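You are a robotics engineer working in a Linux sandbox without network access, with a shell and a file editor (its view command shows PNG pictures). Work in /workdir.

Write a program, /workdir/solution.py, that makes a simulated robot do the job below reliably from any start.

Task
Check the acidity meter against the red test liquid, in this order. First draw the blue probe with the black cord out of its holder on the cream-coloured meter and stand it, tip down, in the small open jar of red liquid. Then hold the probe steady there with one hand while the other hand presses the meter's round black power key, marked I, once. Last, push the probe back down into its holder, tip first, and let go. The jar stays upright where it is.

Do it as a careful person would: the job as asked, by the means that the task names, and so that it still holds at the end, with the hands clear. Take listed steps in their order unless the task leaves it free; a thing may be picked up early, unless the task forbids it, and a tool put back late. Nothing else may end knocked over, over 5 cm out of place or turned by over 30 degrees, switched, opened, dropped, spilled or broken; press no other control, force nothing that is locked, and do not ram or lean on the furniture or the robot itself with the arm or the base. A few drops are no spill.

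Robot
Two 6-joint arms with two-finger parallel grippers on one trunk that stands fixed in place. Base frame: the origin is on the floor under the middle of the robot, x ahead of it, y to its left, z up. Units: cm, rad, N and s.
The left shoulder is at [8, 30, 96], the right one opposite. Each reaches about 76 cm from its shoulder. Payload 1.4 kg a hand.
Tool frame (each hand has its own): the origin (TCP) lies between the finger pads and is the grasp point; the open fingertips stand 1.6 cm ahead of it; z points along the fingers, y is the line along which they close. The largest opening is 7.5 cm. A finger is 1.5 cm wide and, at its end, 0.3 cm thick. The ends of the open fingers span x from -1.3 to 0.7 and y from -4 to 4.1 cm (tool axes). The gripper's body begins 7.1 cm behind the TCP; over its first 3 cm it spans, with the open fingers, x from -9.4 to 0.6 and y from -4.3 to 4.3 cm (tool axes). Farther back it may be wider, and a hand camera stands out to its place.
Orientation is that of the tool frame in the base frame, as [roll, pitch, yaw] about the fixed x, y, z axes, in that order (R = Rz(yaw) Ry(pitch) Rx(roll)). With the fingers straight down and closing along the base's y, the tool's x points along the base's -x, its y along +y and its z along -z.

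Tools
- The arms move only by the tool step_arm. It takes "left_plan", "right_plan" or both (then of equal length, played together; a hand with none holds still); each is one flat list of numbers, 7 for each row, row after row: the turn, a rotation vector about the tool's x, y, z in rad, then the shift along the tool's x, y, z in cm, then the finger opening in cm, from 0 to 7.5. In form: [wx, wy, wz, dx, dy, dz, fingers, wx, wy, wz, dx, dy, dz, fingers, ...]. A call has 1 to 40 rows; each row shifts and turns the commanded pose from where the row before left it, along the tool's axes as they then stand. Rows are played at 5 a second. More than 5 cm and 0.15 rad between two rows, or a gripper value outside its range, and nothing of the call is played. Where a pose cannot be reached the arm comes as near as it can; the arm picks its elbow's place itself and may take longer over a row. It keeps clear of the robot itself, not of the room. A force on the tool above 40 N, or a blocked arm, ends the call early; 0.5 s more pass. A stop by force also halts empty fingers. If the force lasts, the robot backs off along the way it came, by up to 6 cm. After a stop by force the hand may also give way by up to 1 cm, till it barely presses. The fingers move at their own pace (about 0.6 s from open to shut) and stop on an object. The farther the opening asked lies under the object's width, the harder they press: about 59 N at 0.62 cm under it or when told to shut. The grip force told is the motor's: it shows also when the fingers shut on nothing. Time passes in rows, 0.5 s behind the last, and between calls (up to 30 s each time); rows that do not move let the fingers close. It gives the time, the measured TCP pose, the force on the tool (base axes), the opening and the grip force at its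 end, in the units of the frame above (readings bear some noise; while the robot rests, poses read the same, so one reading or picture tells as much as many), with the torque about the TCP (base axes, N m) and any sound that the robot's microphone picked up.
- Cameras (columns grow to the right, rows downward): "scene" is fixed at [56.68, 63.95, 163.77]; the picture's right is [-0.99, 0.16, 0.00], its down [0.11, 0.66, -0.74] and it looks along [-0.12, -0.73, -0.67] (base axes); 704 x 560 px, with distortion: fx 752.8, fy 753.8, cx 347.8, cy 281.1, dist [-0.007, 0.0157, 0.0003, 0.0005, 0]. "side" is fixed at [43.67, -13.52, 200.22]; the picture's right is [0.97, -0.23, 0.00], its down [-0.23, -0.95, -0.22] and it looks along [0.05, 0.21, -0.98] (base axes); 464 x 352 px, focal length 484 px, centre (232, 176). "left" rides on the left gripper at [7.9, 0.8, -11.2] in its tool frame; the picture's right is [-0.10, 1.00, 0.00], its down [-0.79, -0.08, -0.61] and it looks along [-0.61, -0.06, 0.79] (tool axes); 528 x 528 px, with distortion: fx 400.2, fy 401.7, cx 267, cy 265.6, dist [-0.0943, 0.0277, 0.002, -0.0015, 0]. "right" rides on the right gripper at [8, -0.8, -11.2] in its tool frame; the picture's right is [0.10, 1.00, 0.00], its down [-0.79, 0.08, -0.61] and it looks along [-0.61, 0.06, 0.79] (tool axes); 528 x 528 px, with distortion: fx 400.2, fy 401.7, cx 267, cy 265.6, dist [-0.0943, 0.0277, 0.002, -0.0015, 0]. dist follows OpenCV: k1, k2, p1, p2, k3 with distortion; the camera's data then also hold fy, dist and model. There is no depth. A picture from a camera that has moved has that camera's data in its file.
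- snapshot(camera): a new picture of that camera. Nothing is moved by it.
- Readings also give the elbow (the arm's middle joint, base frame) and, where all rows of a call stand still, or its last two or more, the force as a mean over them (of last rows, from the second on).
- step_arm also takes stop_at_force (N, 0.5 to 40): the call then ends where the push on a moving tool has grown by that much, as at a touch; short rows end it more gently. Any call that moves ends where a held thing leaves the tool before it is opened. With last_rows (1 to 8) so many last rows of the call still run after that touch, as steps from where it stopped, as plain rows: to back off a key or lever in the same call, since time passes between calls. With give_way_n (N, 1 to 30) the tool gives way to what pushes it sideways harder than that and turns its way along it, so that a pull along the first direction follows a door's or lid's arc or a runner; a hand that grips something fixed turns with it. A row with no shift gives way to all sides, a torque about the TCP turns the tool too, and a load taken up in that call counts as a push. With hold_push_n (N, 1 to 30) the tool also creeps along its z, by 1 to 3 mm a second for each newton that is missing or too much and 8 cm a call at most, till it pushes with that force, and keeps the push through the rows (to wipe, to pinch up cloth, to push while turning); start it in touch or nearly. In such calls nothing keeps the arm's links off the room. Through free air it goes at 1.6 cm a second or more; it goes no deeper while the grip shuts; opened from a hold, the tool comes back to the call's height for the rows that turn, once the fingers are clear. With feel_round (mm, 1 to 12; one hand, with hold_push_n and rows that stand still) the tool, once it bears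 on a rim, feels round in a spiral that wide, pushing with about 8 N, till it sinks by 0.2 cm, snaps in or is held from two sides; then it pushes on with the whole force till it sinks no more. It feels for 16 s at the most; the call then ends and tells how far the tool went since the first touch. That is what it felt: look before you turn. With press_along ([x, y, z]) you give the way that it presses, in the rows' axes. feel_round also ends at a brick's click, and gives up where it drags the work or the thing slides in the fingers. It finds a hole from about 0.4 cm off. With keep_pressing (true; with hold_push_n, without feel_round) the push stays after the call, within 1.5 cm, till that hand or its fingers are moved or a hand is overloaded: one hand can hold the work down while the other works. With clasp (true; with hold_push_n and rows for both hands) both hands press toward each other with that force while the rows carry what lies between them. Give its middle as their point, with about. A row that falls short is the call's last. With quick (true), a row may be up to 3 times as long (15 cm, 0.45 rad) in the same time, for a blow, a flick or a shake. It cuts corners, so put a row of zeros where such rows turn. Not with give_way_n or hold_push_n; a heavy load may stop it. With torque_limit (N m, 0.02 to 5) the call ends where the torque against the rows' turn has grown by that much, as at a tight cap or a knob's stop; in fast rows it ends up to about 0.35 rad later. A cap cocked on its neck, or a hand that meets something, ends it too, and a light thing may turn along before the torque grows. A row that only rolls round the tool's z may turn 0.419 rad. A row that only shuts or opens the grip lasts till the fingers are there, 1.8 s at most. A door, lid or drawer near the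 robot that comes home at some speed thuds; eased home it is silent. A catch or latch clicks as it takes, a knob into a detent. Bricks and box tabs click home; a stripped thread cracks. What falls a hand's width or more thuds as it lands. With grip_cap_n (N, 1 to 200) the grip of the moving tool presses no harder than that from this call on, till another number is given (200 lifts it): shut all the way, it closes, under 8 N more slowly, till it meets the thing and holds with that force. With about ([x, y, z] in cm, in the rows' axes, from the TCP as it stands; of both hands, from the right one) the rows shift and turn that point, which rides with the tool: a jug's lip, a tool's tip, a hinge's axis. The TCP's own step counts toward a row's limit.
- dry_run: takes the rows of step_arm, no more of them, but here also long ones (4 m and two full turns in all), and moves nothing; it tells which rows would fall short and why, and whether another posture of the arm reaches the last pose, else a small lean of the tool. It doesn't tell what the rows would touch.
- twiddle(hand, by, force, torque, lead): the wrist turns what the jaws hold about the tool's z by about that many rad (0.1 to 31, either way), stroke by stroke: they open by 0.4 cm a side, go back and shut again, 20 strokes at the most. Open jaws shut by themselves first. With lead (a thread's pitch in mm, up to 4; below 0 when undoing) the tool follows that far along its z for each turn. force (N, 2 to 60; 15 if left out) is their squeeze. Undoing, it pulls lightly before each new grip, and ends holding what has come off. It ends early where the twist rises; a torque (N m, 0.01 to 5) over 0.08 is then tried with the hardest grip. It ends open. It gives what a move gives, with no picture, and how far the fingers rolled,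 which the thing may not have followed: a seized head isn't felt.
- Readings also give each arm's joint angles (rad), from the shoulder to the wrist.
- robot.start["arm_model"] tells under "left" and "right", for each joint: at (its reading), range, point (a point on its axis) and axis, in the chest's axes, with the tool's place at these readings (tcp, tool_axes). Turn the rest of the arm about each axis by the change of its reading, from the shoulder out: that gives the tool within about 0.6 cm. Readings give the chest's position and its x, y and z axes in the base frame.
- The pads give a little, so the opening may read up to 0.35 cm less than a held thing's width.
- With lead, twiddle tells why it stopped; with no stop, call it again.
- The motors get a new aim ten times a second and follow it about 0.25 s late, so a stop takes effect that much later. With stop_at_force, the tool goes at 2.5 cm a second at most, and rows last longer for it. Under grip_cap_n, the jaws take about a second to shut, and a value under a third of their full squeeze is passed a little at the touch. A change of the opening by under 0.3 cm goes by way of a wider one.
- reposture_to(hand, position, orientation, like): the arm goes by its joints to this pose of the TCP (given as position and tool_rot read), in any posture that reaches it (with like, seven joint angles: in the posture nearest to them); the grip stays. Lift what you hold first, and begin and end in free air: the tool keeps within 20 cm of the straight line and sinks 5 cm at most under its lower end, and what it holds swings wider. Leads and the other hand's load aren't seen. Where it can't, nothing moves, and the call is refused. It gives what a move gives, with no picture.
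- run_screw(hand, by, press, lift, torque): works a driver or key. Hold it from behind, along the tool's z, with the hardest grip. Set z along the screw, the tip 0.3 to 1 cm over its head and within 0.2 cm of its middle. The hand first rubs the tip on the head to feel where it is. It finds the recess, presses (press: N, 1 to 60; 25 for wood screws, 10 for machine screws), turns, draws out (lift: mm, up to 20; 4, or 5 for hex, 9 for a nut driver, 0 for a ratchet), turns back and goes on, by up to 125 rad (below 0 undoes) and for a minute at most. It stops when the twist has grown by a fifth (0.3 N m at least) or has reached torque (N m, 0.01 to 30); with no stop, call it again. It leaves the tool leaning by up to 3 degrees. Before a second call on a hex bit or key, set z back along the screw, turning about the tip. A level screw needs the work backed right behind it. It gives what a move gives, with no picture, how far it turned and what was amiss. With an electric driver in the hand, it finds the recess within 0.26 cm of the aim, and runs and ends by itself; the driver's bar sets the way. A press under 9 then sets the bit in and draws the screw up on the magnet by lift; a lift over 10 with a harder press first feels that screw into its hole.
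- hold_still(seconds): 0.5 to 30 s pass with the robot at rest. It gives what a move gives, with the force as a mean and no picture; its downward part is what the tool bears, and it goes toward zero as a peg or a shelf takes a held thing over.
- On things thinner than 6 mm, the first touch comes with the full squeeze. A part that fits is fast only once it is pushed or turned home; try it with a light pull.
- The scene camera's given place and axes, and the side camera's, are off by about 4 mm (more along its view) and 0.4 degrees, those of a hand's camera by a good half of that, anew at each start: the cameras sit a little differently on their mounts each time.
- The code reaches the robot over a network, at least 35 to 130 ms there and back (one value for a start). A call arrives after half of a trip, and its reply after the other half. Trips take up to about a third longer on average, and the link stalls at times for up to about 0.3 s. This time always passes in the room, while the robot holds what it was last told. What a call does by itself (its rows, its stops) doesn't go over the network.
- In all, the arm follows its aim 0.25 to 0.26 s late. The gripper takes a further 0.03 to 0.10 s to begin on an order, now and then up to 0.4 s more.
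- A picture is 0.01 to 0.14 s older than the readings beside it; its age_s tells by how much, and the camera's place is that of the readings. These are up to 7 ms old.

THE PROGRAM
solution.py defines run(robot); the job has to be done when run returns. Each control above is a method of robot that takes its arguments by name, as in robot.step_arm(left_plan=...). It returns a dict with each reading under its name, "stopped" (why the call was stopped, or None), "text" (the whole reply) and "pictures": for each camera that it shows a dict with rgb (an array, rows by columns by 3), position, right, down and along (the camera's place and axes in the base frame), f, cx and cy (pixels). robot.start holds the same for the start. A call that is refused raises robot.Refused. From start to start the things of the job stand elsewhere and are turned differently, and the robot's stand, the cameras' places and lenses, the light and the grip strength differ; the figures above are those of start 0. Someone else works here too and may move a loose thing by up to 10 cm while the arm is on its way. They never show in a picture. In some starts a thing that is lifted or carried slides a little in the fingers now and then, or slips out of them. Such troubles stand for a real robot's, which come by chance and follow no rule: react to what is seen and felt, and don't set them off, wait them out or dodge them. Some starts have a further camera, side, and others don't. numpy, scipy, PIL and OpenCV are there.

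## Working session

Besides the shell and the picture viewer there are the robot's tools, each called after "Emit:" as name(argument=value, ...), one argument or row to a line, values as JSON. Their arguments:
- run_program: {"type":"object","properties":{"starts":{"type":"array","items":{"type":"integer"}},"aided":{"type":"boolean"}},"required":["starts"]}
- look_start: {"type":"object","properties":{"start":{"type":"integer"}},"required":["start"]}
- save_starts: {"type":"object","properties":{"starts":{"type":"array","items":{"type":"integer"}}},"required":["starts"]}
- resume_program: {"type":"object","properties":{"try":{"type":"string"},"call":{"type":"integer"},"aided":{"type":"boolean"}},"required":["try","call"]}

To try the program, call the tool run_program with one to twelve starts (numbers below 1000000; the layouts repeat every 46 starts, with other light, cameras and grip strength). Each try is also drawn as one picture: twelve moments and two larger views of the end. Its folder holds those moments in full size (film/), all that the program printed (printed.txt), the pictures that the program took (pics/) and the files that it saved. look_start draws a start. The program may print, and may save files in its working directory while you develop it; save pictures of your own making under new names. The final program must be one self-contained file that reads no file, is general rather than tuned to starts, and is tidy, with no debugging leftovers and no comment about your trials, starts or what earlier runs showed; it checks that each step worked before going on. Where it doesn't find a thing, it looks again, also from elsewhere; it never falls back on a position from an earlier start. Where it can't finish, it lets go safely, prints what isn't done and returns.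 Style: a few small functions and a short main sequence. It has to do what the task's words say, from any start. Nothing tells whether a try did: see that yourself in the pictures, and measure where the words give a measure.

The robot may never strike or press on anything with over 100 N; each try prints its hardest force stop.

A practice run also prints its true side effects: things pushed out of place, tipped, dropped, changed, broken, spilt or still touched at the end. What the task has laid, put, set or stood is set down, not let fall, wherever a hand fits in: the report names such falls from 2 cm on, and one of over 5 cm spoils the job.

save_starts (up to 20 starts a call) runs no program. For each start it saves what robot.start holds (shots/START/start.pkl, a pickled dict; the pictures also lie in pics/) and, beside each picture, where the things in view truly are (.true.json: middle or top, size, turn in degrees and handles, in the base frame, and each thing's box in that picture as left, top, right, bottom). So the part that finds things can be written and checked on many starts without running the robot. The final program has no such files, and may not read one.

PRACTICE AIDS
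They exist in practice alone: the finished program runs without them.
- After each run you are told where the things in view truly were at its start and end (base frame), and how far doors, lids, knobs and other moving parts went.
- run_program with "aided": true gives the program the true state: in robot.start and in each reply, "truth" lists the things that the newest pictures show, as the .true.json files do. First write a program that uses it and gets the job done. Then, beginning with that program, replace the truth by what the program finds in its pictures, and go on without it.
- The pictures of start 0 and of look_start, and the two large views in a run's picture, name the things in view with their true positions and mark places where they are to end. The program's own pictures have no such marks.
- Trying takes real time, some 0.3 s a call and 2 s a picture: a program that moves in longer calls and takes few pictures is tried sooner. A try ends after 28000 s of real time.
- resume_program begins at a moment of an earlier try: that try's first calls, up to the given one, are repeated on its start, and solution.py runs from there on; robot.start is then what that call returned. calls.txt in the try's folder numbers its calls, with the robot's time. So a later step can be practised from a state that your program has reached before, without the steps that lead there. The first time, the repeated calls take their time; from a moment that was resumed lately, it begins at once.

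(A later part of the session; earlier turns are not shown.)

```bash
cd /workdir && for d in runs/040_start*; do echo "== $d: $(cat $d/printed.txt | tr '\n' '|' | cut -c1-400)"; done; ls runs/040_start1268 runs/040_start1268/film runs/040_start1268/pics | head -80
```

```text
== runs/040_start1268: 
== runs/040_start1270: 
== runs/040_start1272: 
== runs/040_start1273: 
== runs/040_start1274: 
== runs/040_start1275: 
== runs/040_start1278: 
== runs/040_start1279: 
== runs/040_start1280: 
== runs/040_start1281: 
== runs/040_start1285: 
== runs/040_start1286: 
runs/040_start1268:
calls.txt
film
film.png
pics
printed.txt
solution.py

runs/040_start1268/film:
00_0s.png
01_13s.png
02_41s.png
03_59s.png
04_93s.png
05_127s.png
06_149s.png
07_188s.png
08_233s.png
09_268s.png
10_335s.png
11_335s.png

runs/040_start1268/pics:
000_left.json
000_left.png
000_right.json
000_right.png
000_scene.json
000_scene.png
000_side.json
000_side.png
001_scene.json
001_scene.png
002_side.json
002_side.png
003_scene.json
003_scene.png
004_side.json
004_side.png
011_left.json
011_left.png
012_scene.json
012_scene.png
013_side.json
013_side.png
015_left.json
015_left.png
016_scene.json
016_scene.png
017_side.json
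017_side.png
022_right.json
022_right.png
023_scene.json
023_scene.png
024_side.json
024_side.png
026_right.json
026_right.png
027_scene.json
027_scene.png
028_side.json
028_side.png
033_right.json
033_right.png
034_scene.json
034_scene.png
035_side.json
035_side.png
040_left.json
040_left.png
041_right.json
041_right.png
042_scene.json
042_scene.png
043_side.json
043_side.png
051_left.json
051_left.png
052_right.json
```

View /workdir/runs/040_start1268/film.png

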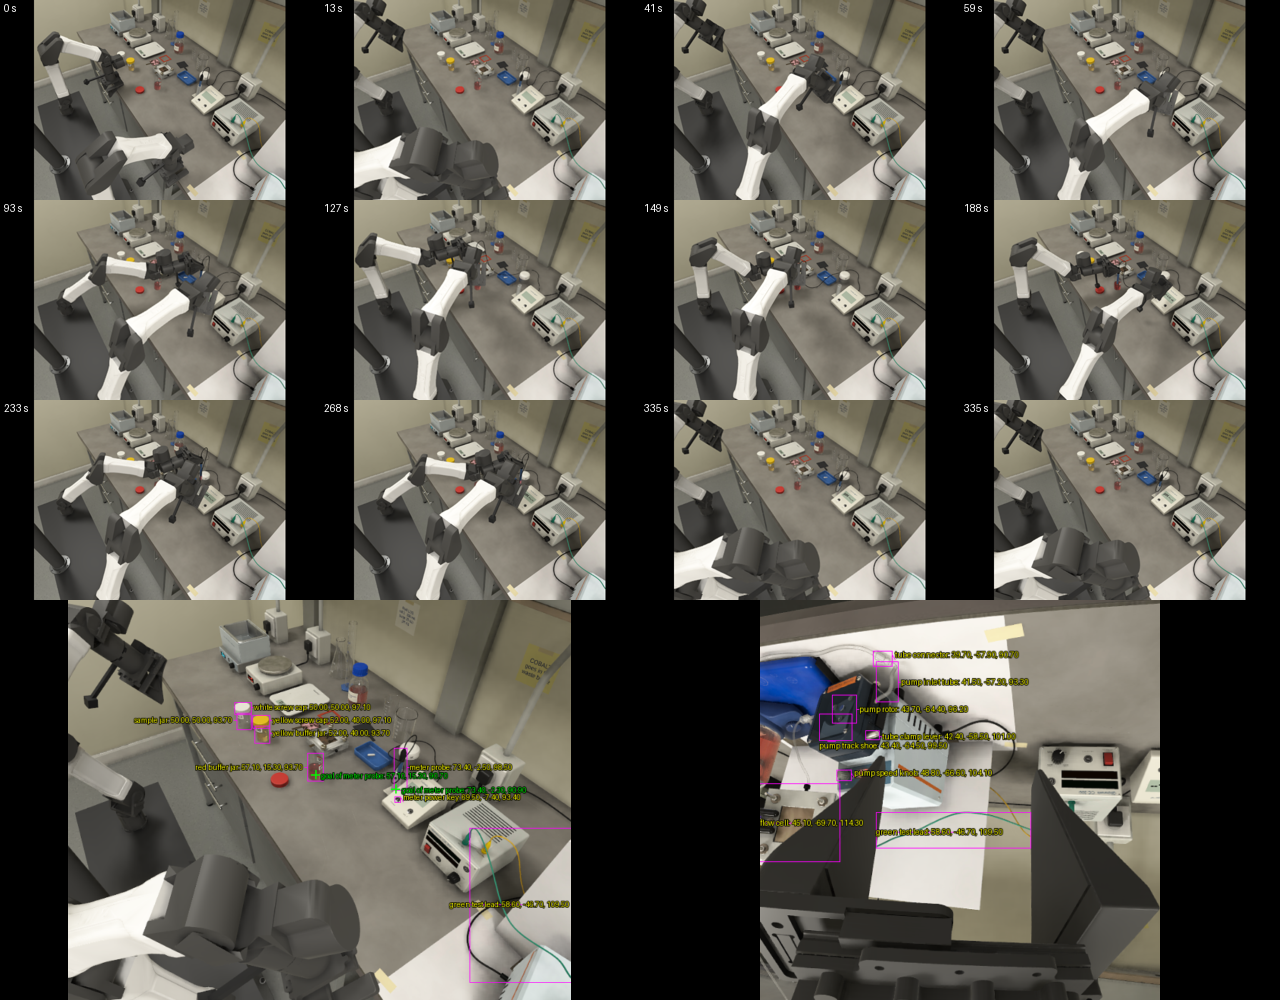

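```bash
cd /workdir && sed -n 140,560p solution.py
```

```text
METER = Shape(meter_edges, 'light', 0.35, None, 'light', 4)
PROBE = Shape(probe_edges, 'blue', 0.4, -4, 'tint', 8)
FINGERS = Shape(finger_edges, 'light', 0.15, None, 'light', 4)
JAR = Shape(lambda eye: outline(LIQUID, eye), 'red', 0.55, None, 'red', 4)
LID = Shape(lambda eye: outline(DISC, eye), 'red', 0.55, None, 'red', 4)
SURE = 0.62  # share of the meter's edges that must agree
DOUBT, TWITCHES = np.array([1.4, 1.4, 1.4, 0.05, 0.05, 0.05]), 1e-3 * np.eye(7, 6, -1)


# ---------------------------------------------------------------- seeing

class View:
    """A picture and its camera, whose pose may misplace things by about `doubt` cm."""

    def __init__(self, picture, doubt):
        r, g, b = cv2.split(cv2.GaussianBlur(picture['rgb'].astype('f4'), (0, 0), 0.7))
        self.tones = dict(light=(r + g + b) / 3, blue=np.minimum(2 * b - 2.5 * r, 4.6 * r - 2 * b).clip(0),
                          tint=np.maximum(b - r + 25, r - g - 10),
                          red=150 * np.log((r + 25) * (np.minimum(b, g) + 25) / (g + 25) ** 2).clip(0, None))
        axes = np.column_stack([picture[k] for k in ('right', 'down', 'along')])
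        self.pose = frame(picture['position'], Rotation.from_matrix(axes).as_matrix())
        self.focal = np.array([picture['f'], picture.get('fy', picture['f'])], 'f4')
        self.centre = np.array([picture['cx'], picture['cy']], 'f4')
        self.dist = [float(k) for k in picture.get('dist', [0] * 5)[:4]]
        self.doubt = doubt

    def project(self, pose, points):
        x, y, z = np.moveaxis(apply(np.linalg.inv(self.pose) @ pose, points), -1, 0)
        x, y = (np.clip(v / np.maximum(z, 0.01), -1.5, 1.5) for v in (x, y))
        k1, k2, p1, p2 = self.dist
        r = x * x + y * y
        gain = 1 + r * (k1 + k2 * r) + 2 * (p1 * y + p2 * x)
        return self.centre + self.focal * np.stack([x * gain + p2 * r, y * gain + p1 * r], -1)

    def step(self, tone, inner, outer):
        """How much the tone falls from the inner to the outer pixels; zero outside the picture."""
        a, b = (cv2.remap(self.tones[tone], pixels.astype('f4'), None, cv2.INTER_LINEAR, borderValue=np.nan)
                for pixels in (inner, outer))
        return np.nan_to_num(a - b)

    def edges(self, shape, pose, last=None):
        eye = apply(np.linalg.inv(pose), self.pose[:3, 3])
        points, normals = map(np.array, zip(*shape.edges(eye)[:last]))
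        return points, normals, points - eye

    def misses(self, shape, poses, reach):
        """For the edge points that show within `reach` cm of the first pose: by how many pixels (coarser ones
        from close by) each pose misses them. Also how many points were sought."""
        points, normals, rays = self.edges(shape, poses[0])
        pixels, scale = self.project(poses, points), self.focal[0] / np.linalg.norm(rays, axis=1).mean()
        along = unit(self.project(poses[0], points + 0.1 * unit(np.cross(normals, rays))) - pixels[0])
        across = along[:, None, ::-1] * (-1, 1)
        width = max(2.5, reach * scale)
        offsets = np.arange(-width, width + 0.1, 0.25)
        line = pixels[0, :, None] + offsets[:, None] * across
        fall = self.step(shape.fine_tone, line - 0.7 * across, line + 0.7 * across)
        best = (fall * np.exp(-(offsets / width / 2) ** 2)).argmax(1)
        peak = fall[np.arange(len(best)), best]
        weight = np.maximum(fall - 0.6 * peak[:, None], 0) * (abs(offsets - offsets[best, None]) < 1.6)
        misses = ((pixels - pixels[0]) * across[:, 0]).sum(-1) - weight @ offsets / (weight.sum(1) + 1e-9)
        found = (peak > shape.least) & (abs(offsets[best]) < width - 0.3)
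        return misses[:, found] / max(1, 0.07 * scale), len(points)


def contrast(views, shape, pose, pivot=(0, 0, 0)):
    """Scores offsets from a pose by how well the shape's edges part the tones in each of the pictures."""
    models = [view.edges(shape, pose, shape.last)[:2] for view in views]

    def score(x):
        poses = pose @ nudge(x, pivot)
        steps = [view.step(shape.tone, *(view.project(poses, p + side * shape.breadth * n) for side in (-1, 1)))
                 for view, (p, n) in zip(views, models)]
        shares = np.array([np.tanh(step / 15).mean(1) for step in steps])
        return (np.tanh(2.5 * shares) / 1.5 if len(views) > 1 else shares).mean(0)
    return score


def sketch(views, shape, pose, spread, pivot, count):
    """The offset within +-spread from a pose at which a shape stands out best."""
    spread, score = np.add(spread, 1e-6), contrast(views, shape, pose, pivot)
    return search(lambda x: 0.02 * ((x / spread) ** 2).sum(1) - score(x), spread, count, 9)


def refine(views, shape, pose, spread, pivot, rough):
    """Fit a shape from a rough offset on; gives its pose and each view's share of agreeing edges."""
    # The unknowns are the shape's offset and each view's own error, all in units of their spreads.
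    scales = np.concatenate([np.add(spread, 1e-6)] + [view.doubt * DOUBT * (len(views) > 1) for view in views])
    x = np.r_[rough / scales[:6], np.zeros(6 * len(views))]
    picks = [np.kron(np.r_[1, own], np.eye(6)) * scales for own in np.eye(len(views))]
    for reach in (0.6, 0.4, 0.3, 0.3):
        found = [view.misses(shape, pose @ nudge(pick @ x + TWITCHES, pivot), reach)
                 for view, pick in zip(views, picks)]
        slopes = np.vstack([(m[1:] - m[0]).T / TWITCHES.max() @ pick for (m, _), pick in zip(found, picks)])
        level = np.concatenate([m[0] for m, _ in found]) - slopes @ x
        for _ in range(3):
            weighted = slopes.T / (1 + ((level + slopes @ x) / 0.8) ** 2)
            x = np.linalg.solve(weighted @ slopes + 2 * np.eye(len(x)), -weighted @ level)
    return pose @ nudge((x * scales)[:6], pivot), np.array([(abs(m[0]) < 1.2).sum() / total for m, total in found])


def locate(views, shape, pose, spread, pivot=(0, 0, 0), count=3000):
    return refine(views, shape, pose, spread, pivot, sketch(views, shape, pose, spread, pivot, count))


def register(view, meter, shift, angle):
    """Correct a view's camera pose so that it shows the meter where it is; gives the share of agreeing edges."""
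    eye = apply(np.linalg.inv(meter), view.pose[:3, 3])
    seen, (share,) = locate([view], METER, meter, [shift] * 3 + [angle] * 3, eye, int(6000 * shift))
    if share > SURE:
        view.pose, view.doubt = meter @ np.linalg.inv(seen) @ view.pose, 0.05
    return share


def find_jar(views, near, reach):
    """The jar of red liquid within reach of a place, as locate gives it. Other red things are blotted out in turn."""
    for _ in range(3):
        jar, shares = locate(views, JAR, near, [reach, reach, 0, 0, 0, 0], count=int(12 * reach ** 2))
        lid, as_lid = locate(views, LID, jar, [3, 3, 0, 0, 0, 0], count=300)
        if shares.max() > 0.4 and shares.sum() > max(0.6, as_lid.sum()):
            return jar, shares
        for view in views:
            cv2.fillConvexPoly(view.tones['red'], cv2.convexHull(view.project(lid, 1.2 * DISC).astype('i4')), 0)
    raise Trouble('the jar is not to be seen')


def find_meter(views):
    """The meter's pose. It is sought by its own shape and by the blue probe in its holder."""
    fits = []
    for view in views:
        rough = locate([view], PROBE, frame((70, 0, BENCH + HOLDER_FLOOR)), [20, 35, 0, 0, 0, 0], count=20000)[0]
        fits.append(locate([view], METER, rough @ frame(-HOLDER_FLOOR * Z), [2, 2, 0, 0, 0, 1.0]))
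        fits.append(locate([view], METER, frame((70, 0, BENCH)), [20, 35, 0, 0, 0, 0.8], -7 * Y, 40000))
    meter, (share,) = max(fits, key=lambda fit: fit[1][0])
    if share < 0.5:
        raise Trouble('the meter is not to be seen')
    return meter


def see_probe(views, guess, spread, pivot):
    """The probe's pose near a guess, and how well each view shows it. Few edges tell its place along its own axis,
    so that stays near the sketch."""
    rough = sketch(views, PROBE, guess, spread, pivot * Z, 6000)
    pose, shares = refine(views, PROBE, guess @ frame(rough[2] * Z), [*spread[:2], 0.3, *spread[3:]], pivot * Z,
                          rough * (1, 1, 0, 1, 1, 1))
    return pose, shares * (shares.max() > 0.25)


def is_on(view, meter):
    """Whether the display shows writing. A line across that meets five dark strokes; a cord or a finger is one."""
    grid = np.stack(np.meshgrid(np.linspace(3.9, 5.6, 16), np.linspace(-6.1, 1.1, 110), 0), -1)[:, :, 0]
    light = cv2.remap(view.tones['light'], view.project(meter @ FACE, grid).astype('f4'), None, cv2.INTER_LINEAR)
    return np.diff(light < 0.7 * np.percentile(light, 75), axis=0).sum(0).mean() / 2 > 3

# ---------------------------------------------------------------- one arm

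LOWEST = np.array([-2.5, -1.53, 0.44, -1.53, -1.53, -2.05])  # the elbow stays bent, lest it snap through
HIGHEST = np.array([2.5, 2.05, 3.05, 1.53, 1.53, 2.05])
FRICTION = np.radians([0.15, 0.55, 0.45, 0.4, 0.22, 0.15])  # by this the joints trail their command
UPPER, FORE, CRANK = 26.4, np.hypot(6, 24.5), np.arctan2(6, 24.5)
WIDE, AJAR = 7.5, 4.5

# Balls (x, y, z, radius) that stand for a finger, the hand's body and the forearm.
FINGER_BALLS = np.array([(0.2, 0.2, 1, 0.8), (-0.7, 0.3, -0.7, 1.5), (-1.6, 0.5, -3, 2.3),
                         (-1.8, 0.3, -5.8, 2.6), (-6.5, 0.3, -5.8, 2.9)])
HAND_BALLS = np.array([(x, y, -7.5, 2.8) for x in (-2, -7) for y in (-2, 2)]
                      + [(-4.4, 0, z, 3.4) for z in (-11.5, -15, -18)] + [(-10.5, 0, -16.6, 4)]
                      + [(x, 0, -11.8, 1.3) for x in (1, 3.2, 5.3)])
FOREARM_BALLS = np.array([(0, 0, 0, 5), (-6, 0, 6, 4), (-6, 0, 12, 3.5), (-6, 0, 18, 3.5), (-6, 0, 24.5, 4.5)])
PROBE_BALLS = np.array([(0, 0, z, 0.6) for z in (0.6, 3, 6, 9)] + [(0, 0, z, 1.3) for z in (11.5, 14, 17)])


def pitched(pitch):
    """A hand that points along x and down by pitch, its camera below it."""
    return about(Y, np.pi / 2 + pitch)


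def place_balls(pose, balls):
    centres = apply(pose, balls[:, :3])
    return np.concatenate([centres, np.broadcast_to(balls[:, 3:], centres.shape[:-1] + (1,))], -1)


class Arm:
    """Kinematics, calibration and motion of one arm. Joint angles are as the motors read them."""

    def __init__(self, robot, name, side):
        self.robot, self.name, self.side = robot, name, side
        self.base = np.array([6, 30 * side, 96.0])
        self.bias, self.sightings = np.zeros(9), []  # errors of the six joints and of the base
        self.mount_share = 0.6  # of the fingers' edges, in the picture that the camera's mount was fitted by
        self.opening, self.held = WIDE, None  # held: the probe's pose in the tool frame
        self.read(robot.start)
        self.sent, self.aim = self.reading, self.q
        self.mount = self.given_mount = np.linalg.inv(self.reading) @ View(robot.start['pictures'][name], 0).pose
        self.home = self.joints(frame((24, 40 * side, 115)) @ about(Z, 0.3 * side) @ pitched(1.0))[0]

    def read(self, reply):
        axes = Rotation.from_euler('xyz', reply[self.name + '_tool_rot']).as_matrix()
        self.gap = reply[self.name + '_opening']
        self.note(frame(reply[self.name + '_position'], axes))

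    def note(self, reading):
        self.reading = reading
        self.q, self.exact = (self.joints(reading, np.zeros(9), elbow)[0] for elbow in (LOWEST[2], 0))

    def links(self, q=None, bias=None):
        """Poses of the forearm and the tool."""
        bias = self.bias if bias is None else bias
        a = np.moveaxis((self.exact if q is None else q) + bias[:6], -1, 0)
        forearm = (frame(self.base + bias[6:]) @ about(Z, a[0]) @ frame(2 * X) @ about(Y, a[1])
                   @ frame(UPPER * Z) @ about(Y, a[2]))
        return forearm, (forearm @ frame((-6, 0, 24.5)) @ about(Y, a[3]) @ frame(7.4 * Z)
                         @ about(X, a[4]) @ about(Z, a[5]) @ frame((4.4, 0, 16.63)))

    def tool(self, q=None, bias=None):
        return self.links(q, bias)[1]

    def joints(self, tool, bias=None, elbow=LOWEST[2]):
        """Joint angles for tool poses, and the reach to spare in cm (negative where out of reach)."""
        bias = self.bias if bias is None else bias
        x, y, z = np.moveaxis(apply(tool, (-4.4, 0, -16.63)) - self.base - bias[6:], -1, 0)
        swing = np.arctan2(y, x)
        m = about(Z, -swing) @ tool
        slope = (np.arctan2(m[..., 0, 2], m[..., 2, 2]) + 1.5) % (2 * np.pi) - 1.5
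        r, z = np.hypot(x, y) - 2 - 7.4 * np.sin(slope), z - 7.4 * np.cos(slope)
        bend = np.arccos(np.clip((r * r + z * z - UPPER ** 2 - FORE ** 2) / (2 * UPPER * FORE), -1, 1))
        bend = np.maximum(bend, elbow + bias[2] - CRANK)
        lift = np.arctan2(r, z) - np.arctan2(FORE * np.sin(bend), UPPER + FORE * np.cos(bend))
        q = np.stack([swing, lift, bend + CRANK, slope - lift - bend - CRANK, -np.arcsin(m[..., 1, 2].clip(-1, 1)),
                      np.arctan2(m[..., 1, 0], m[..., 1, 1])], -1) - bias[:6]
        free = np.minimum(np.delete(q - LOWEST, 2, -1).min(-1), (HIGHEST - q).min(-1))
        return q, np.minimum(UPPER + FORE - 0.1 - np.hypot(r, z), 15 * free)

    def heading(self, place):
        return np.arctan2(*(place - self.base)[1::-1])

    def above(self, tool, by):
        """Joint angles for a tool pose that is raised by the shoulder alone, which needs no further reach."""
        return self.joints(tool)[0] - np.eye(6)[1] * by / np.linalg.norm(tool[:3, 3] - self.base)

    def probe(self):
        return self.tool() @ self.held

    def balls(self, q=None, laden=False):
        forearm, tool = self.links(q)
        finger = FINGER_BALLS + (0, self.opening / 2 if self.held is None else 0.75, 0, 0)
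        hand = [finger, finger * (1, -1, 1, 1), HAND_BALLS]
        if laden and self.held is not None:
            hand.append(place_balls(self.held, PROBE_BALLS[:4]))
        hand.append([(8.75, 0.8 * self.side, -12.25, 1.55)])  # the camera
        return np.concatenate([place_balls(forearm, FOREARM_BALLS), place_balls(tool, np.vstack(hand))], -2)

    def calibrate(self, camera, marks):
        """Refit the arm's errors, given where its camera truly is now, as judged by these marks."""
        self.sightings.append((self.exact, apply(np.linalg.inv(camera), marks), marks))
        q, seen, marks = map(np.array, zip(*self.sightings))
        weights = np.r_[np.full(len(q) - 1, 1.5), 5.0][:, None, None]

        def misses(bias):
            errors = weights * (apply(self.tool(q, bias) @ self.mount, seen) - marks)
            return np.r_[errors.ravel(), bias[:6] / 0.04, bias[6:] / (0.8, 0.8, 0.4)]
        self.bias = least_squares(misses, self.bias).x

    def send(self, aims, rest=2, **options):
        """Command joint angles row by row; gives the reply's text."""
        rows = []
        for aim in np.clip(np.reshape(aims, (-1, 6)), LOWEST - 0.02, HIGHEST):
            whole = offset(self.sent, self.tool(aim, np.zeros(9)))
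            parts = int(max(np.linalg.norm(whole[:3]) / 4.8, np.linalg.norm(whole[3:]) / 0.14)) + 1
            for pose in self.tool(np.linspace(self.aim, aim, parts + 1)[1:], np.zeros(9)):
                step, self.sent = offset(self.sent, pose), pose
                rows.append(np.r_[step[3:], step[:3], self.opening])
            self.aim = aim
        rows += [np.r_[np.zeros(6), self.opening]] * rest
        patience = 6  # a row that falls short ends its call, and the others are sent again
        while rows:
            reply = self.robot.step_arm(**{self.name + '_plan': np.ravel(rows[:40]).tolist()}, **options)
            self.read(reply)
            short = re.search(r'out of reach.*?row (\d+)', reply['text'])
            rows, patience = rows[int(short[1]) if short else 40:], patience - bool(short)
            if reply['stopped'] or patience < 0:
                self.sent, self.aim = self.reading, self.q
                raise Trouble(f"the {self.name} arm was stopped: {reply['stopped'] or 'out of reach'}")
        return reply['text']

    def follow(self, path, pace):
        """Go smoothly through joint angles at about pace cm a row, commanding ahead by the friction."""
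        path = np.vstack([self.q, path])
        moved = np.linalg.norm(np.diff(self.tool(path)[:, :3, 3], axis=0), axis=1)
        way = np.r_[0, np.cumsum(np.maximum(moved, 35 * np.linalg.norm(np.diff(path, axis=0), axis=1)) + 1e-6)]
        times = (1 - np.cos(np.linspace(0, np.pi, int(1.6 * way[-1] / pace) + 3))) / 2 * way[-1]
        path = np.column_stack([np.interp(times, way, joint) for joint in path.T])
        lag, aims = np.clip(self.aim - self.q, -FRICTION, FRICTION), []
        for q, step in zip(path[1:], np.diff(path, axis=0)):
            lag = lag + (np.sign(step) * FRICTION - lag) * np.minimum(1, 2 * abs(step) / FRICTION)
            aims.append(q + lag)
        self.send(aims)

    def glide(self, goal, pace=1.2):
        """Go straight to a tool pose."""
        here = self.tool()
        self.follow(self.joints(here @ nudge(np.outer(np.linspace(0, 1, 9)[1:], offset(here, goal))))[0], pace)

    def steer(self, joints, measure, change, rows=1):
        """Shift the command of some joints, so that a measure of the tool's pose changes by so much."""
        values, step = measure(self.tool(self.q + TWITCHES)), np.zeros(6)
        step[joints] = np.linalg.solve((values[1:] - values[0])[joints].T / TWITCHES.max(), change)
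        return self.send(self.aim + np.outer(np.arange(1, rows + 1) / rows, step))

    def centre(self, point, goal, within=0.1):
        """Bring a point that hangs below the wrist over a goal. The wrist does it, as it sticks least."""
        for _ in range(10):
            miss = (goal - apply(self.tool(), point))[:2]
            if np.hypot(*miss) > within:
                self.steer([3, 4], lambda tool: apply(tool, point)[:, :2], 0.7 * miss, int(np.hypot(*miss) / 0.5) + 2)

    def lower(self, by):
        """Command the tool down by the shoulder alone: near the bench that leaves its place as it is."""
        self.steer([1], lambda tool: tool[:, 2:3, 3], [-by], int(abs(by) / 0.4) + 2)

    def level(self, point, height, within=0.35, falling=False):
        """Bring a point of the tool to a height, or as far down as it will go. A command goes unanswered
        while friction takes it up, unless the tool was falling already; beyond that the tool is borne."""
        miss, unanswered, still = apply(self.tool(), point)[2] - height, 1.6 * falling, not falling
        for _ in range(16):
            if abs(miss) < within or unanswered > 2.9:
                return
            step = np.sign(miss) * max(abs(np.clip(0.7 * miss, -3, 0.7)), 0.5 if still else 0.2)
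            self.lower(step)
            fell = miss + height - apply(self.tool(), point)[2]
            unanswered = 0 if step < 0 else 1.6 if fell > 0.6 * step else unanswered + step - fell
            miss, still = miss - fell, abs(fell) < 0.1

    def fingers(self, opening):
        self.opening = opening
        self.send([], rest=6, grip_cap_n=35)

# ---------------------------------------------------------------- the work cell

# Boxes (least and greatest corner, in the meter's frame) that the arms keep out of: the meter up to its sloped
# face, the bench, the holder, and room for what stands to the right, to the left and behind.
KEEP_OUT = np.array([[(-7, -13, 0), (7, -2, 7)], [(-41, -150, -50), (90, 150, 0)], [(-1, -1, 0), (1, 1, HOLDER_RIM)],
                     [(-11, -90, 0), (90, -18.5, 11)], [(-10, -90, 0), (90, -25, 20)],
                     [(-22, -90, 0), (90, -38, 30)], [(-35, -90, 0), (90, -50, 36)],
                     [(-11, 9, 0), (90, 90, 6)], [(-27, 38, 0), (90, 90, 10)], [(9, -90, 0), (90, 90, 25)]])
# The arc in which the cord hangs from the probe's top towards the meter.
CORD = np.array([(0, 0, 1.5), (2, 0, 3), (4, 0, 2), (5.5, 0, -2), (6.5, 0, -7), (8.5, 0, -12)])


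class Cell:
    """What is known of the bench, and moves of the arms that keep clear of it."""

    def __init__(self, robot):
        self.robot, self.left, self.right = robot, Arm(robot, 'left', 1), Arm(robot, 'right', -1)
        self.meter = self.jar = self.probe = None  # probe: its pose while no hand holds it
        self.carrier = self.style = None  # the hand that reaches the holder, and its grip on the probe
        self.meter_seen = self.jar_seen = False  # in the latest pictures
        self.was_on = None
        self.fixed = {name: None for name in ('scene', 'side') if name in robot.start['pictures']}

    def other(self, arm):
        return self.right if arm is self.left else self.left

    def clearance(self, arm, q, travelling):
        """The gap round each ball of an arm. The probe and its cord count only while the arm travels."""
        balls, other = arm.balls(q, travelling), self.other(arm)
        near, probe = other.balls(laden=True) + (0, 0, 0, 0.7), self.probe if other.held is None else other.probe()
        if travelling and probe is not None:
            near = np.vstack([near, place_balls(probe, PROBE_BALLS)])
        centres, radii = balls[..., :3].reshape(-1, 3), balls[..., 3].ravel()
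        local = apply(np.linalg.inv(self.meter), centres)
        boxes = [np.linalg.norm(local - local.clip(low, high), axis=1) for low, high in KEEP_OUT]
        boxes[0] = np.maximum(boxes[0], apply(np.linalg.inv(FACE), local)[:, 2])
        gaps = np.minimum(np.min(boxes, 0), (cdist(centres, near[:, :3]) - near[:, 3]).min(1))
        if self.jar is not None:  # the jar tips easily and is given 1 cm more
            x, y, z = (centres - self.jar[:3, 3]).T
            gaps = np.minimum(gaps, np.hypot((np.hypot(x, y) - 2.3).clip(0), (z - JAR_RIM).clip(0)) - 1)
        if travelling and probe is not None:  # the cord is given a wide berth, but bars no way
            cord = apply(frame(apply(probe, 15 * Z), self.meter[:3, :3]), CORD)
            gaps = np.minimum(gaps, radii + 0.5 + 0.5 * (cdist(centres, cord).min(1) - radii).clip(0))
        return (gaps - radii).reshape(balls.shape[:-1])

    def choose(self, arm, poses, spread, wish=lambda x: 0, travelling=False, anyway=False):
        """The offsets x within +-spread whose tool poses(x) are best reached and clear, and their cost.
        Unless the arm has to move anyway, too little room is a trouble."""
        def rate(x):
            q, spare = arm.joints(poses(x))
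            gaps = self.clearance(arm, q, travelling)
            tight = (np.maximum(0, 3.5 + 1.5 * travelling - gaps) ** 2).sum(-1) + 8 * np.maximum(0, 1.5 - spare) ** 2
            barred = np.maximum(0, np.maximum(0.4 - gaps.min(-1), -0.2 * spare)).max(-1)
            return tight.max(-1) + 300 * barred + 2 * ((x / spread) ** 2).sum(-1) + wish(x), barred
        spread = np.array(spread) + 1e-6
        x = search(lambda x: rate(x)[0], spread, 400, 5)
        cost, barred = rate(x[None])
        if barred[0] > 0.2 and not anyway:
            raise Trouble(f'the {arm.name} arm has no room there')
        return poses(x[None])[0], x, cost[0]

    def travel(self, arm, goal):
        """Go to joint angles by a curve that keeps clear of everything."""
        t = np.linspace(0, 1, 21)[1:, None]
        bulges = np.hstack([t * (1 - t) ** 2, t ** 2 * (1 - t)]) * 6.75
        lowest = np.r_[LOWEST[:2], min(0.7, arm.q[2], goal[2]), LOWEST[3:]]

        def path(x):
            return np.clip(arm.q + t * (goal - arm.q) + bulges @ x.reshape(-1, 2, 6), lowest, HIGHEST)

        def cost(x):
            gaps = self.clearance(arm, path(x), True)
            return (np.maximum(0, 4 - gaps) ** 3).sum((1, 2)) + 60 * (x ** 2).sum(1)
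        x = np.zeros((1, 12))
        if cost(x)[0] > 5 and np.linalg.norm(goal - arm.q) > 0.22:  # short ways are best left straight
            x = search(cost, np.array([0.3, 0.5, 0.5, 0.5, 0.3, 0.2] * 2), 200, 5)[None]
        gaps = self.clearance(arm, np.vstack([arm.q, path(x)[0]]), True).min(-1)
        if gaps.min() < min(0.3, gaps[0] - 0.2, gaps[-1] - 0.2):
            raise Trouble(f'the {arm.name} arm finds no free way')
        arm.follow(path(x)[0], 4 if arm.held is None else 2.5)

    def go(self, arm, tool):
        """Travel to a tool pose. An arm that is held back, as by the cord, returns to where it came from."""
        start = arm.q
        self.travel(arm, arm.joints(tool)[0])
```

```bash
cd /workdir && sed -n 560,1135p solution.py | head -300
```

```text
        self.travel(arm, arm.joints(tool)[0])
        if np.linalg.norm((arm.tool() - tool)[:3, 3]) > 4:
            self.travel(arm, start)
            raise Trouble(f'the {arm.name} arm is held back')

    def rest(self, arm):
        if abs(arm.q - arm.home).max() > 0.1:
            self.travel(arm, arm.home)
            if abs(arm.q - arm.home).max() > 0.025:  # after a stop, the record of the command may be wrong
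                arm.aim = arm.aim + arm.q - arm.home
                arm.sent = arm.tool(arm.aim, np.zeros(9))

    def withdraw(self):
        """Take both hands from wherever they began to their places of rest."""
        for arm in (self.left, self.right):
            if abs(arm.q - arm.home).max() > 0.1:
                rise = max(0, BENCH + 12 - arm.reading[2, 3])
                arm.follow([arm.joints(frame((-0.3 * rise, 0, rise)) @ arm.reading)[0], arm.home], 4)

    def watch(self, arm, points, aside=0.0):
        """Bring a hand's camera to where it sees the points; `aside` asks for another direction.
        The fingers open only there: wide open, they are hooks for the cord."""
        middle, far = points.mean(0), self.other(arm).balls()

        def poses(x):
            eye = (frame(middle) @ about(Z, arm.heading(middle) + x[:, 0]) @ about(Y, 0.45 + x[:, 1])
                   @ frame(np.outer(-28 - x[:, 2], X)))
            return (eye @ about(Z, x[:, 3]) @ pitched(0.35 + x[:, 4]) @ frame(-arm.mount[:3, 3]))[:, None]

        def unseen(x):
            tool = poses(x)[:, 0]
            into = np.linalg.inv(tool @ arm.mount)
            rays, own = apply(into, points), arm.balls(arm.joints(tool)[0])[:, :-4]
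            balls = np.concatenate([own, np.broadcast_to(far, (len(x),) + far.shape)], 1)
            centres = apply(into, balls[..., :3])
            along = np.einsum('npi,nbi->npb', unit(rays), centres).clip(0, np.linalg.norm(rays, axis=2)[..., None])
            miss = np.linalg.norm(along[..., None] * unit(rays)[:, :, None] - centres[:, None], axis=3)
            hidden = (balls[:, None, :, 3] + 0.3 - miss).max(2).clip(0, 1)
            outside = ((abs(rays[..., :2]).max(2) / rays[..., 2].clip(1) - 0.56) * 8).clip(0, 3)
            return 40 * (hidden + outside).mean(1) + 15 * (x[:, 0] - aside) ** 2 * bool(aside)
        opening, arm.opening = arm.opening, WIDE
        try:
            tool = self.choose(arm, poses, [1.0, 0.4, 12, 0.4, 0.3], unseen, travelling=True)[0][0]
        finally:
            arm.opening = opening
        self.go(arm, tool)
        if opening != WIDE:
            arm.fingers(WIDE)

    def glance(self, arm):
        """A picture from a hand."""
        view = View(self.robot.snapshot(camera=arm.name)['pictures'][arm.name], 0.2)
        arm.note(view.pose @ np.linalg.inv(arm.given_mount))
        view.pose = arm.tool() @ arm.mount
        return view

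    def correct(self, arm, view):
        """Calibrate an arm by its picture of the meter; tells whether that shows the meter."""
        if arm.opening == WIDE and arm.mount_share < 0.95:
            tool, (share,) = locate([view], FINGERS, arm.tool(), [0.8, 0.8, 0.8, 0, 0, 0])
            if share > arm.mount_share:
                arm.mount, arm.mount_share = np.linalg.inv(tool) @ view.pose, share
        share = register(view, self.meter, *((0.6, 0.025) if arm.sightings else (2.5, 0.11)))
        if share > SURE:
            arm.calibrate(view.pose, apply(self.meter, CASE))
        return share > 0.45

    def fixed_views(self):
        views = []
        for name, known in self.fixed.items():
            view = View(self.robot.snapshot(camera=name)['pictures'][name], 0.7)
            if known is not None:
                view.pose, view.doubt = known, 0.07
            views.append(view)
        return views

    def follow_meter(self, views, reach):
        """Keep the meter's place up to date; tells whether it is seen within reach of the last one."""
        if not views:
            return False
        meter, shares = locate(views, METER, self.meter, [reach, reach, 0, 0, 0, reach / 20], -7 * Y, int(1500 * reach))
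        if shares.max() > SURE:
            if self.probe is not None and np.hypot(*(self.probe - self.meter)[:2, 3]) < 1:
                self.probe = meter @ np.linalg.inv(self.meter) @ self.probe
            self.meter = meter
        return shares.max() > SURE

    def follow_jar(self, views):
        """Keep the jar's place up to date; tells whether it is seen. Only a clearly better fit counts as a move."""
        jar, shares = refine(views, JAR, self.jar, [0.2, 0.2, 0, 0, 0, 0], 0 * Z, np.zeros(6))
        if shares.max() < 0.6:
            with suppress(Trouble):
                moved, better = find_jar(views, self.jar, 12)
                if better.max() > 0.45 and better.sum() > shares.sum() + 0.3:
                    jar, shares = moved, better
        if shares.max() > 0.3:
            self.jar = jar
        return shares.max() > 0.4

    def look(self, *arms):
        """New pictures from these hands and the fixed cameras. They keep the places of meter and jar up to date,
        and the meter serves to correct the cameras."""
        hands, fixed = [self.glance(arm) for arm in arms], self.fixed_views()
        sure = [view for view in fixed if view.doubt < 0.1]
        if self.meter is not None:
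            for views, reach in ((sure, 0.5), (sure, 12), (hands, 12)):
                self.meter_seen = any([self.follow_meter(views, reach), *map(self.correct, arms, hands)])
                if self.meter_seen:
                    break
            for name, view in zip(self.fixed, fixed):
                if self.fixed[name] is None and register(view, self.meter, 1.2, 0.016) > SURE:
                    self.fixed[name] = view.pose
        if self.jar is not None:
            self.jar_seen = self.follow_jar(hands + fixed)
        return hands + fixed

    def seek(self, find):
        """Find a thing with the fixed cameras or, failing that, with the hands' cameras from several places."""
        with suppress(Trouble):
            return find(self.look())
        self.withdraw()
        views = self.look()
        for swing, arm in product((0.8, 1.2), (self.right, self.left)):
            with suppress(Trouble):
                return find(views)
            known = arm.bias, arm.sightings[:]
            arm.follow([arm.home - np.eye(6)[0] * swing * arm.side], 4)
            views = self.look(arm)
            arm.bias, arm.sightings = known  # from so far off, a sighting holds for that place alone
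            arm.follow([arm.home], 4)
        return find(views)


# ---------------------------------------------------------------- planning

DEPTHS = np.array([-1.3, 0.3, 1.8, 3.5, 5.3])  # of the tip under the holder's rim, on its way in
LEANS = np.array([0.25, 0.25, 0.22, 0.1, 0.05])  # that the holder's play allows at these depths
HOME = HOLDER_RIM - HOLDER_FLOOR
# Where the tip is aimed at the holder's mouth, try by try: a little short, as it swings outward on its way down.
AIMS = [(-0.22, 0), (-0.45, 0), (-0.25, 0.25), (-0.25, -0.25), (-0.22, 0), (0, 0)]
TIPS = np.array([(0.75, 1.25, 1.7), (0.75, -1.25, 1.7)])  # corners of the finger that presses and the one that rests
ANY_GRIP = (0.15, 0, 0.3)  # a grip's style: its pitch, its depth, and by how much the pitch may differ


def grip(spin, pitch, depth):
    """The tool's pose on the probe's cap, in the probe's frame; depth: the cap's place along the fingers."""
    height, back = (frame(np.multiply.outer(length, Z)) for length in (GRIP + 0.4 * depth, -depth))
    return about(Z, spin) @ height @ pitched(pitch) @ back


def backed(rise, lengths):
    """Shifts of the tool backward and, by the angles `rise`, upward."""
    way = np.outer(np.cos(rise), Z) + np.outer(abs(np.sin(rise)), X)
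    return frame(-way[:, None] * np.array(lengths)[:, None])


def holder_path(cell, arm, spin, lean):
    """Probe poses down the holder. It leans towards the arm, which gains reach."""
    inside, tilt = np.maximum(DEPTHS, 0) / 2, np.minimum(abs(lean[:, None]), LEANS)
    return (frame(cell.meter[:3, 3] + np.outer(HOLDER_RIM - inside, Z)) @ about(Z, arm.heading(cell.meter[:3, 3]))
            @ about(Y, -tilt) @ about(Z, spin[:, None]) @ frame(np.outer(inside - DEPTHS, Z)))


def choose_carrier(cell):
    """The hand that takes the probe out and back, and its grip. The left is best: the key is on the right."""
    options = []
    for arm in (cell.left, cell.right):
        def poses(x):
            hold = grip(0, 0.2 + x[:, 2], x[:, 3])[:, None]
            path, upright = (holder_path(cell, arm, x[:, 0], lean) @ hold for lean in (x[:, 1], 0 * x[:, 1]))
            home = frame((DEPTHS[-1] - HOME) * Z) @ upright[:, -1:]
            return np.concatenate([path, home @ backed(x[:, 4], (0, 3.5, 7))], 1)
        with suppress(Trouble):
            _, x, cost = cell.choose(arm, poses, [0.6, 0.2, 0.45, 1.1, 1.2], lambda x: 30 * x[:, 3] ** 2)
            options.append((cost + 10 * (arm is cell.right) - 60 * (arm is cell.carrier), arm, (0.2 + x[2], x[3], 0)))
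    if not options:
        raise Trouble('the holder is out of reach')
    return min(options, key=lambda option: option[0])[1:]


def way_into_holder(cell, arm, spin=0.0, freedom=0.6):
    """Tool poses that bring the held probe from over the holder nearly down to its floor."""
    def poses(x):
        path = holder_path(cell, arm, spin + x[:, 0], x[:, 1]) @ np.linalg.inv(arm.held)
        return np.concatenate([path, path[:, -1:] @ backed(x[:, 2], (3.5, 7))], 1)

    def wish(x):  # a stretched arm is unsteady, so it is to have reach to spare while the tip seeks the mouth
        return 20 * np.maximum(0, 1.5 - arm.joints(poses(x)[:, 0])[1]) ** 2
    return cell.choose(arm, poses, [freedom, 0.25, 1.2], wish, anyway=not freedom)[0][:-2]


def way_into_jar(cell, arm):
    """Tool poses that bring the held probe from over the jar down to its floor. It leans a little away from
    the hand, which is the best side for it to rest on when it is let go."""
    def poses(x):
        stand = (frame(cell.jar[:3, 3] + 3.5 * Z) @ about(Z, arm.heading(cell.jar[:3, 3]) + x[:, 0])
                 @ about(Y, 0.06 + x[:, 1]) @ frame(-3.5 * Z) @ np.linalg.inv(arm.held))
        return frame(np.outer((JAR_RIM + 1.3, 5, JAR_FLOOR + 0.5), Z)) @ stand[:, None]
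    return cell.choose(arm, poses, [1.0, 0.13])[0]


def way_to_probe(cell, arm, style):
    """Tool poses from before the standing probe to its cap, and the probe's pose in the hand there."""
    axis, (pitch, depth, freedom) = cell.probe[:3, 2], style
    probe = frame(cell.probe[:3, 3]) @ turn(unit(np.cross(Z, axis)) * np.arccos(axis[2].clip(-1, 1)))

    def poses(x):
        on = probe @ grip(arm.heading(probe[:3, 3]) + x[:, 0], pitch + x[:, 1], depth)
        return on[:, None] @ backed(x[:, 2], (6, 3, 0))
    way, x, _ = cell.choose(arm, poses, [1.0, freedom, 1.2])
    return way, np.linalg.inv(grip(0, pitch + x[1], depth))


def on_key(cell, arm):
    """The tool's pose with one fingertip on the case and the other raised a little over the power key."""
    face = cell.meter @ FACE

    def poses(x):
        hand = frame(axes=cell.meter[:3, :3]) @ about(Z, 0.1 + x[:, 0]) @ pitched(0.46 + x[:, 1])
        nx, ny, _ = (face[:3, 2] @ hand[:, :3, :3]).T
        spot = frame(apply(face, np.outer(x[:, 2], X) - 0.15 * Z))
        flat = spot @ hand @ about(Z, np.arctan(ny / nx)) @ frame(-TIPS[0])
        rolled = flat @ frame(TIPS[1]) @ about(Z, 0.16 / np.hypot(nx, ny)) @ frame(-TIPS[1])
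        return frame(0.7 * Z) @ rolled[:, None]

    def wish(x):  # the key's middle, and a hand square to the meter and steep enough to keep its camera off the bench
        return x ** 2 @ (15, 100, 150) + 1e4 * np.minimum(x[:, 1], 0) ** 2
    return frame(-0.7 * Z) @ cell.choose(arm, poses, [0.75, 0.3, 0.4], wish)[0][0]


# ---------------------------------------------------------------- where the probe is

def in_holder(cell, probe, deeper=-0.5):
    """Whether the probe passes through the holder's mouth, its tip deeper than so far under the rim."""
    tip, axis = probe[:3, 3] - apply(cell.meter, HOLDER_RIM * Z), probe[:3, 2]
    return axis[2] > 0.8 and -tip[2] > deeper and np.hypot(*(tip - axis * min(tip[2], 0) / axis[2])[:2]) < 1.1


def is_home(cell):
    return in_holder(cell, cell.probe, HOME - 0.4)


def in_jar(cell, probe, deeper=-1.0):
    tip = probe[:3, 3] - apply(cell.jar, JAR_RIM * Z)
    return probe[2, 2] > 0.8 and -tip[2] > deeper and np.hypot(*tip[:2]) < 2.3


def at_probe(cell, arm):
    """Whether a hand's fingers are round the standing probe."""
    return cell.probe is not None and np.linalg.norm(apply(cell.probe, GRIP * Z) - arm.tool()[:3, 3]) < 4.5


def sights(cell, place):
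    """Points for a camera to keep in view while the probe is at this place."""
    mast = np.array([(x, -x, z) for z in (0, 5, 10, 15) for x in (1, -1)]) + np.r_[place[:2], BENCH]
    if np.hypot(*(place - cell.meter[:3, 3])[:2]) > 3:
        return mast
    return np.vstack([apply(cell.meter, CASE), mast * (1, 1, 8 / 15) + (8 + 7 / 15 * BENCH) * Z])


def see_held(cell, arm, free=True):
    """The pose of the held probe. This tells how it lies in the hand or, unless it hangs free, how far it has slid."""
    pose, shown = see_probe(cell.look(arm, cell.other(arm)), arm.probe(), [1.2, 0.8, 2.5, 0.15, 0.35, 0], GRIP)
    if not shown.any():
        raise Trouble('the probe is not to be seen in the hand')
    arm.held = np.linalg.inv(arm.tool()) @ pose if free else arm.held @ frame(offset(arm.probe(), pose)[2] * Z)
    return pose


def find_probe(cell, views):
    """Note the pose of the probe while no hand holds it; tells how well the first view shows it."""
    fits = [see_probe(views, cell.meter @ frame(HOLDER_FLOOR * Z), [0.8, 0.8, 0.5, 0.1, 0.1, 0], 3.5),
            see_probe(views, cell.jar @ frame(JAR_FLOOR * Z), [1.2, 1.2, 0.4, 0.45, 0.45, 0], 3.5)]
    pose, shown = max(fits, key=lambda fit: fit[1].sum())
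    if not shown.any():
        raise Trouble('the probe is not to be seen')
    cell.probe = pose
    return shown[0]


# ---------------------------------------------------------------- handling the probe

def approach(cell, arm, style):
    """Bring the open fingers round the standing probe's cap; gives the probe's pose in the hand."""
    for _ in range(4):
        start = way_to_probe(cell, arm, style)[0][0]
        cell.go(arm, start)
        views = cell.look(arm, cell.other(arm))
        views[0].doubt = 0.03
        if find_probe(cell, views) < 0.25:  # where the cameras disagree, this hand's own one has the last word
            pose, (share,) = locate(views[:1], PROBE, cell.probe, [1, 1, 0, 0.1, 0.1, 0], COLLAR * Z, 1500)
            cell.probe = pose if share > 0.3 else cell.probe
        way, held = way_to_probe(cell, arm, style)
        if np.linalg.norm(way[0, :3, 3] - start[:3, 3]) < 2:
            break
    arm.follow(arm.joints(way[1:])[0], 1.2)
    arm.level(0 * Z, way[-1, 2, 3])
    return held
```

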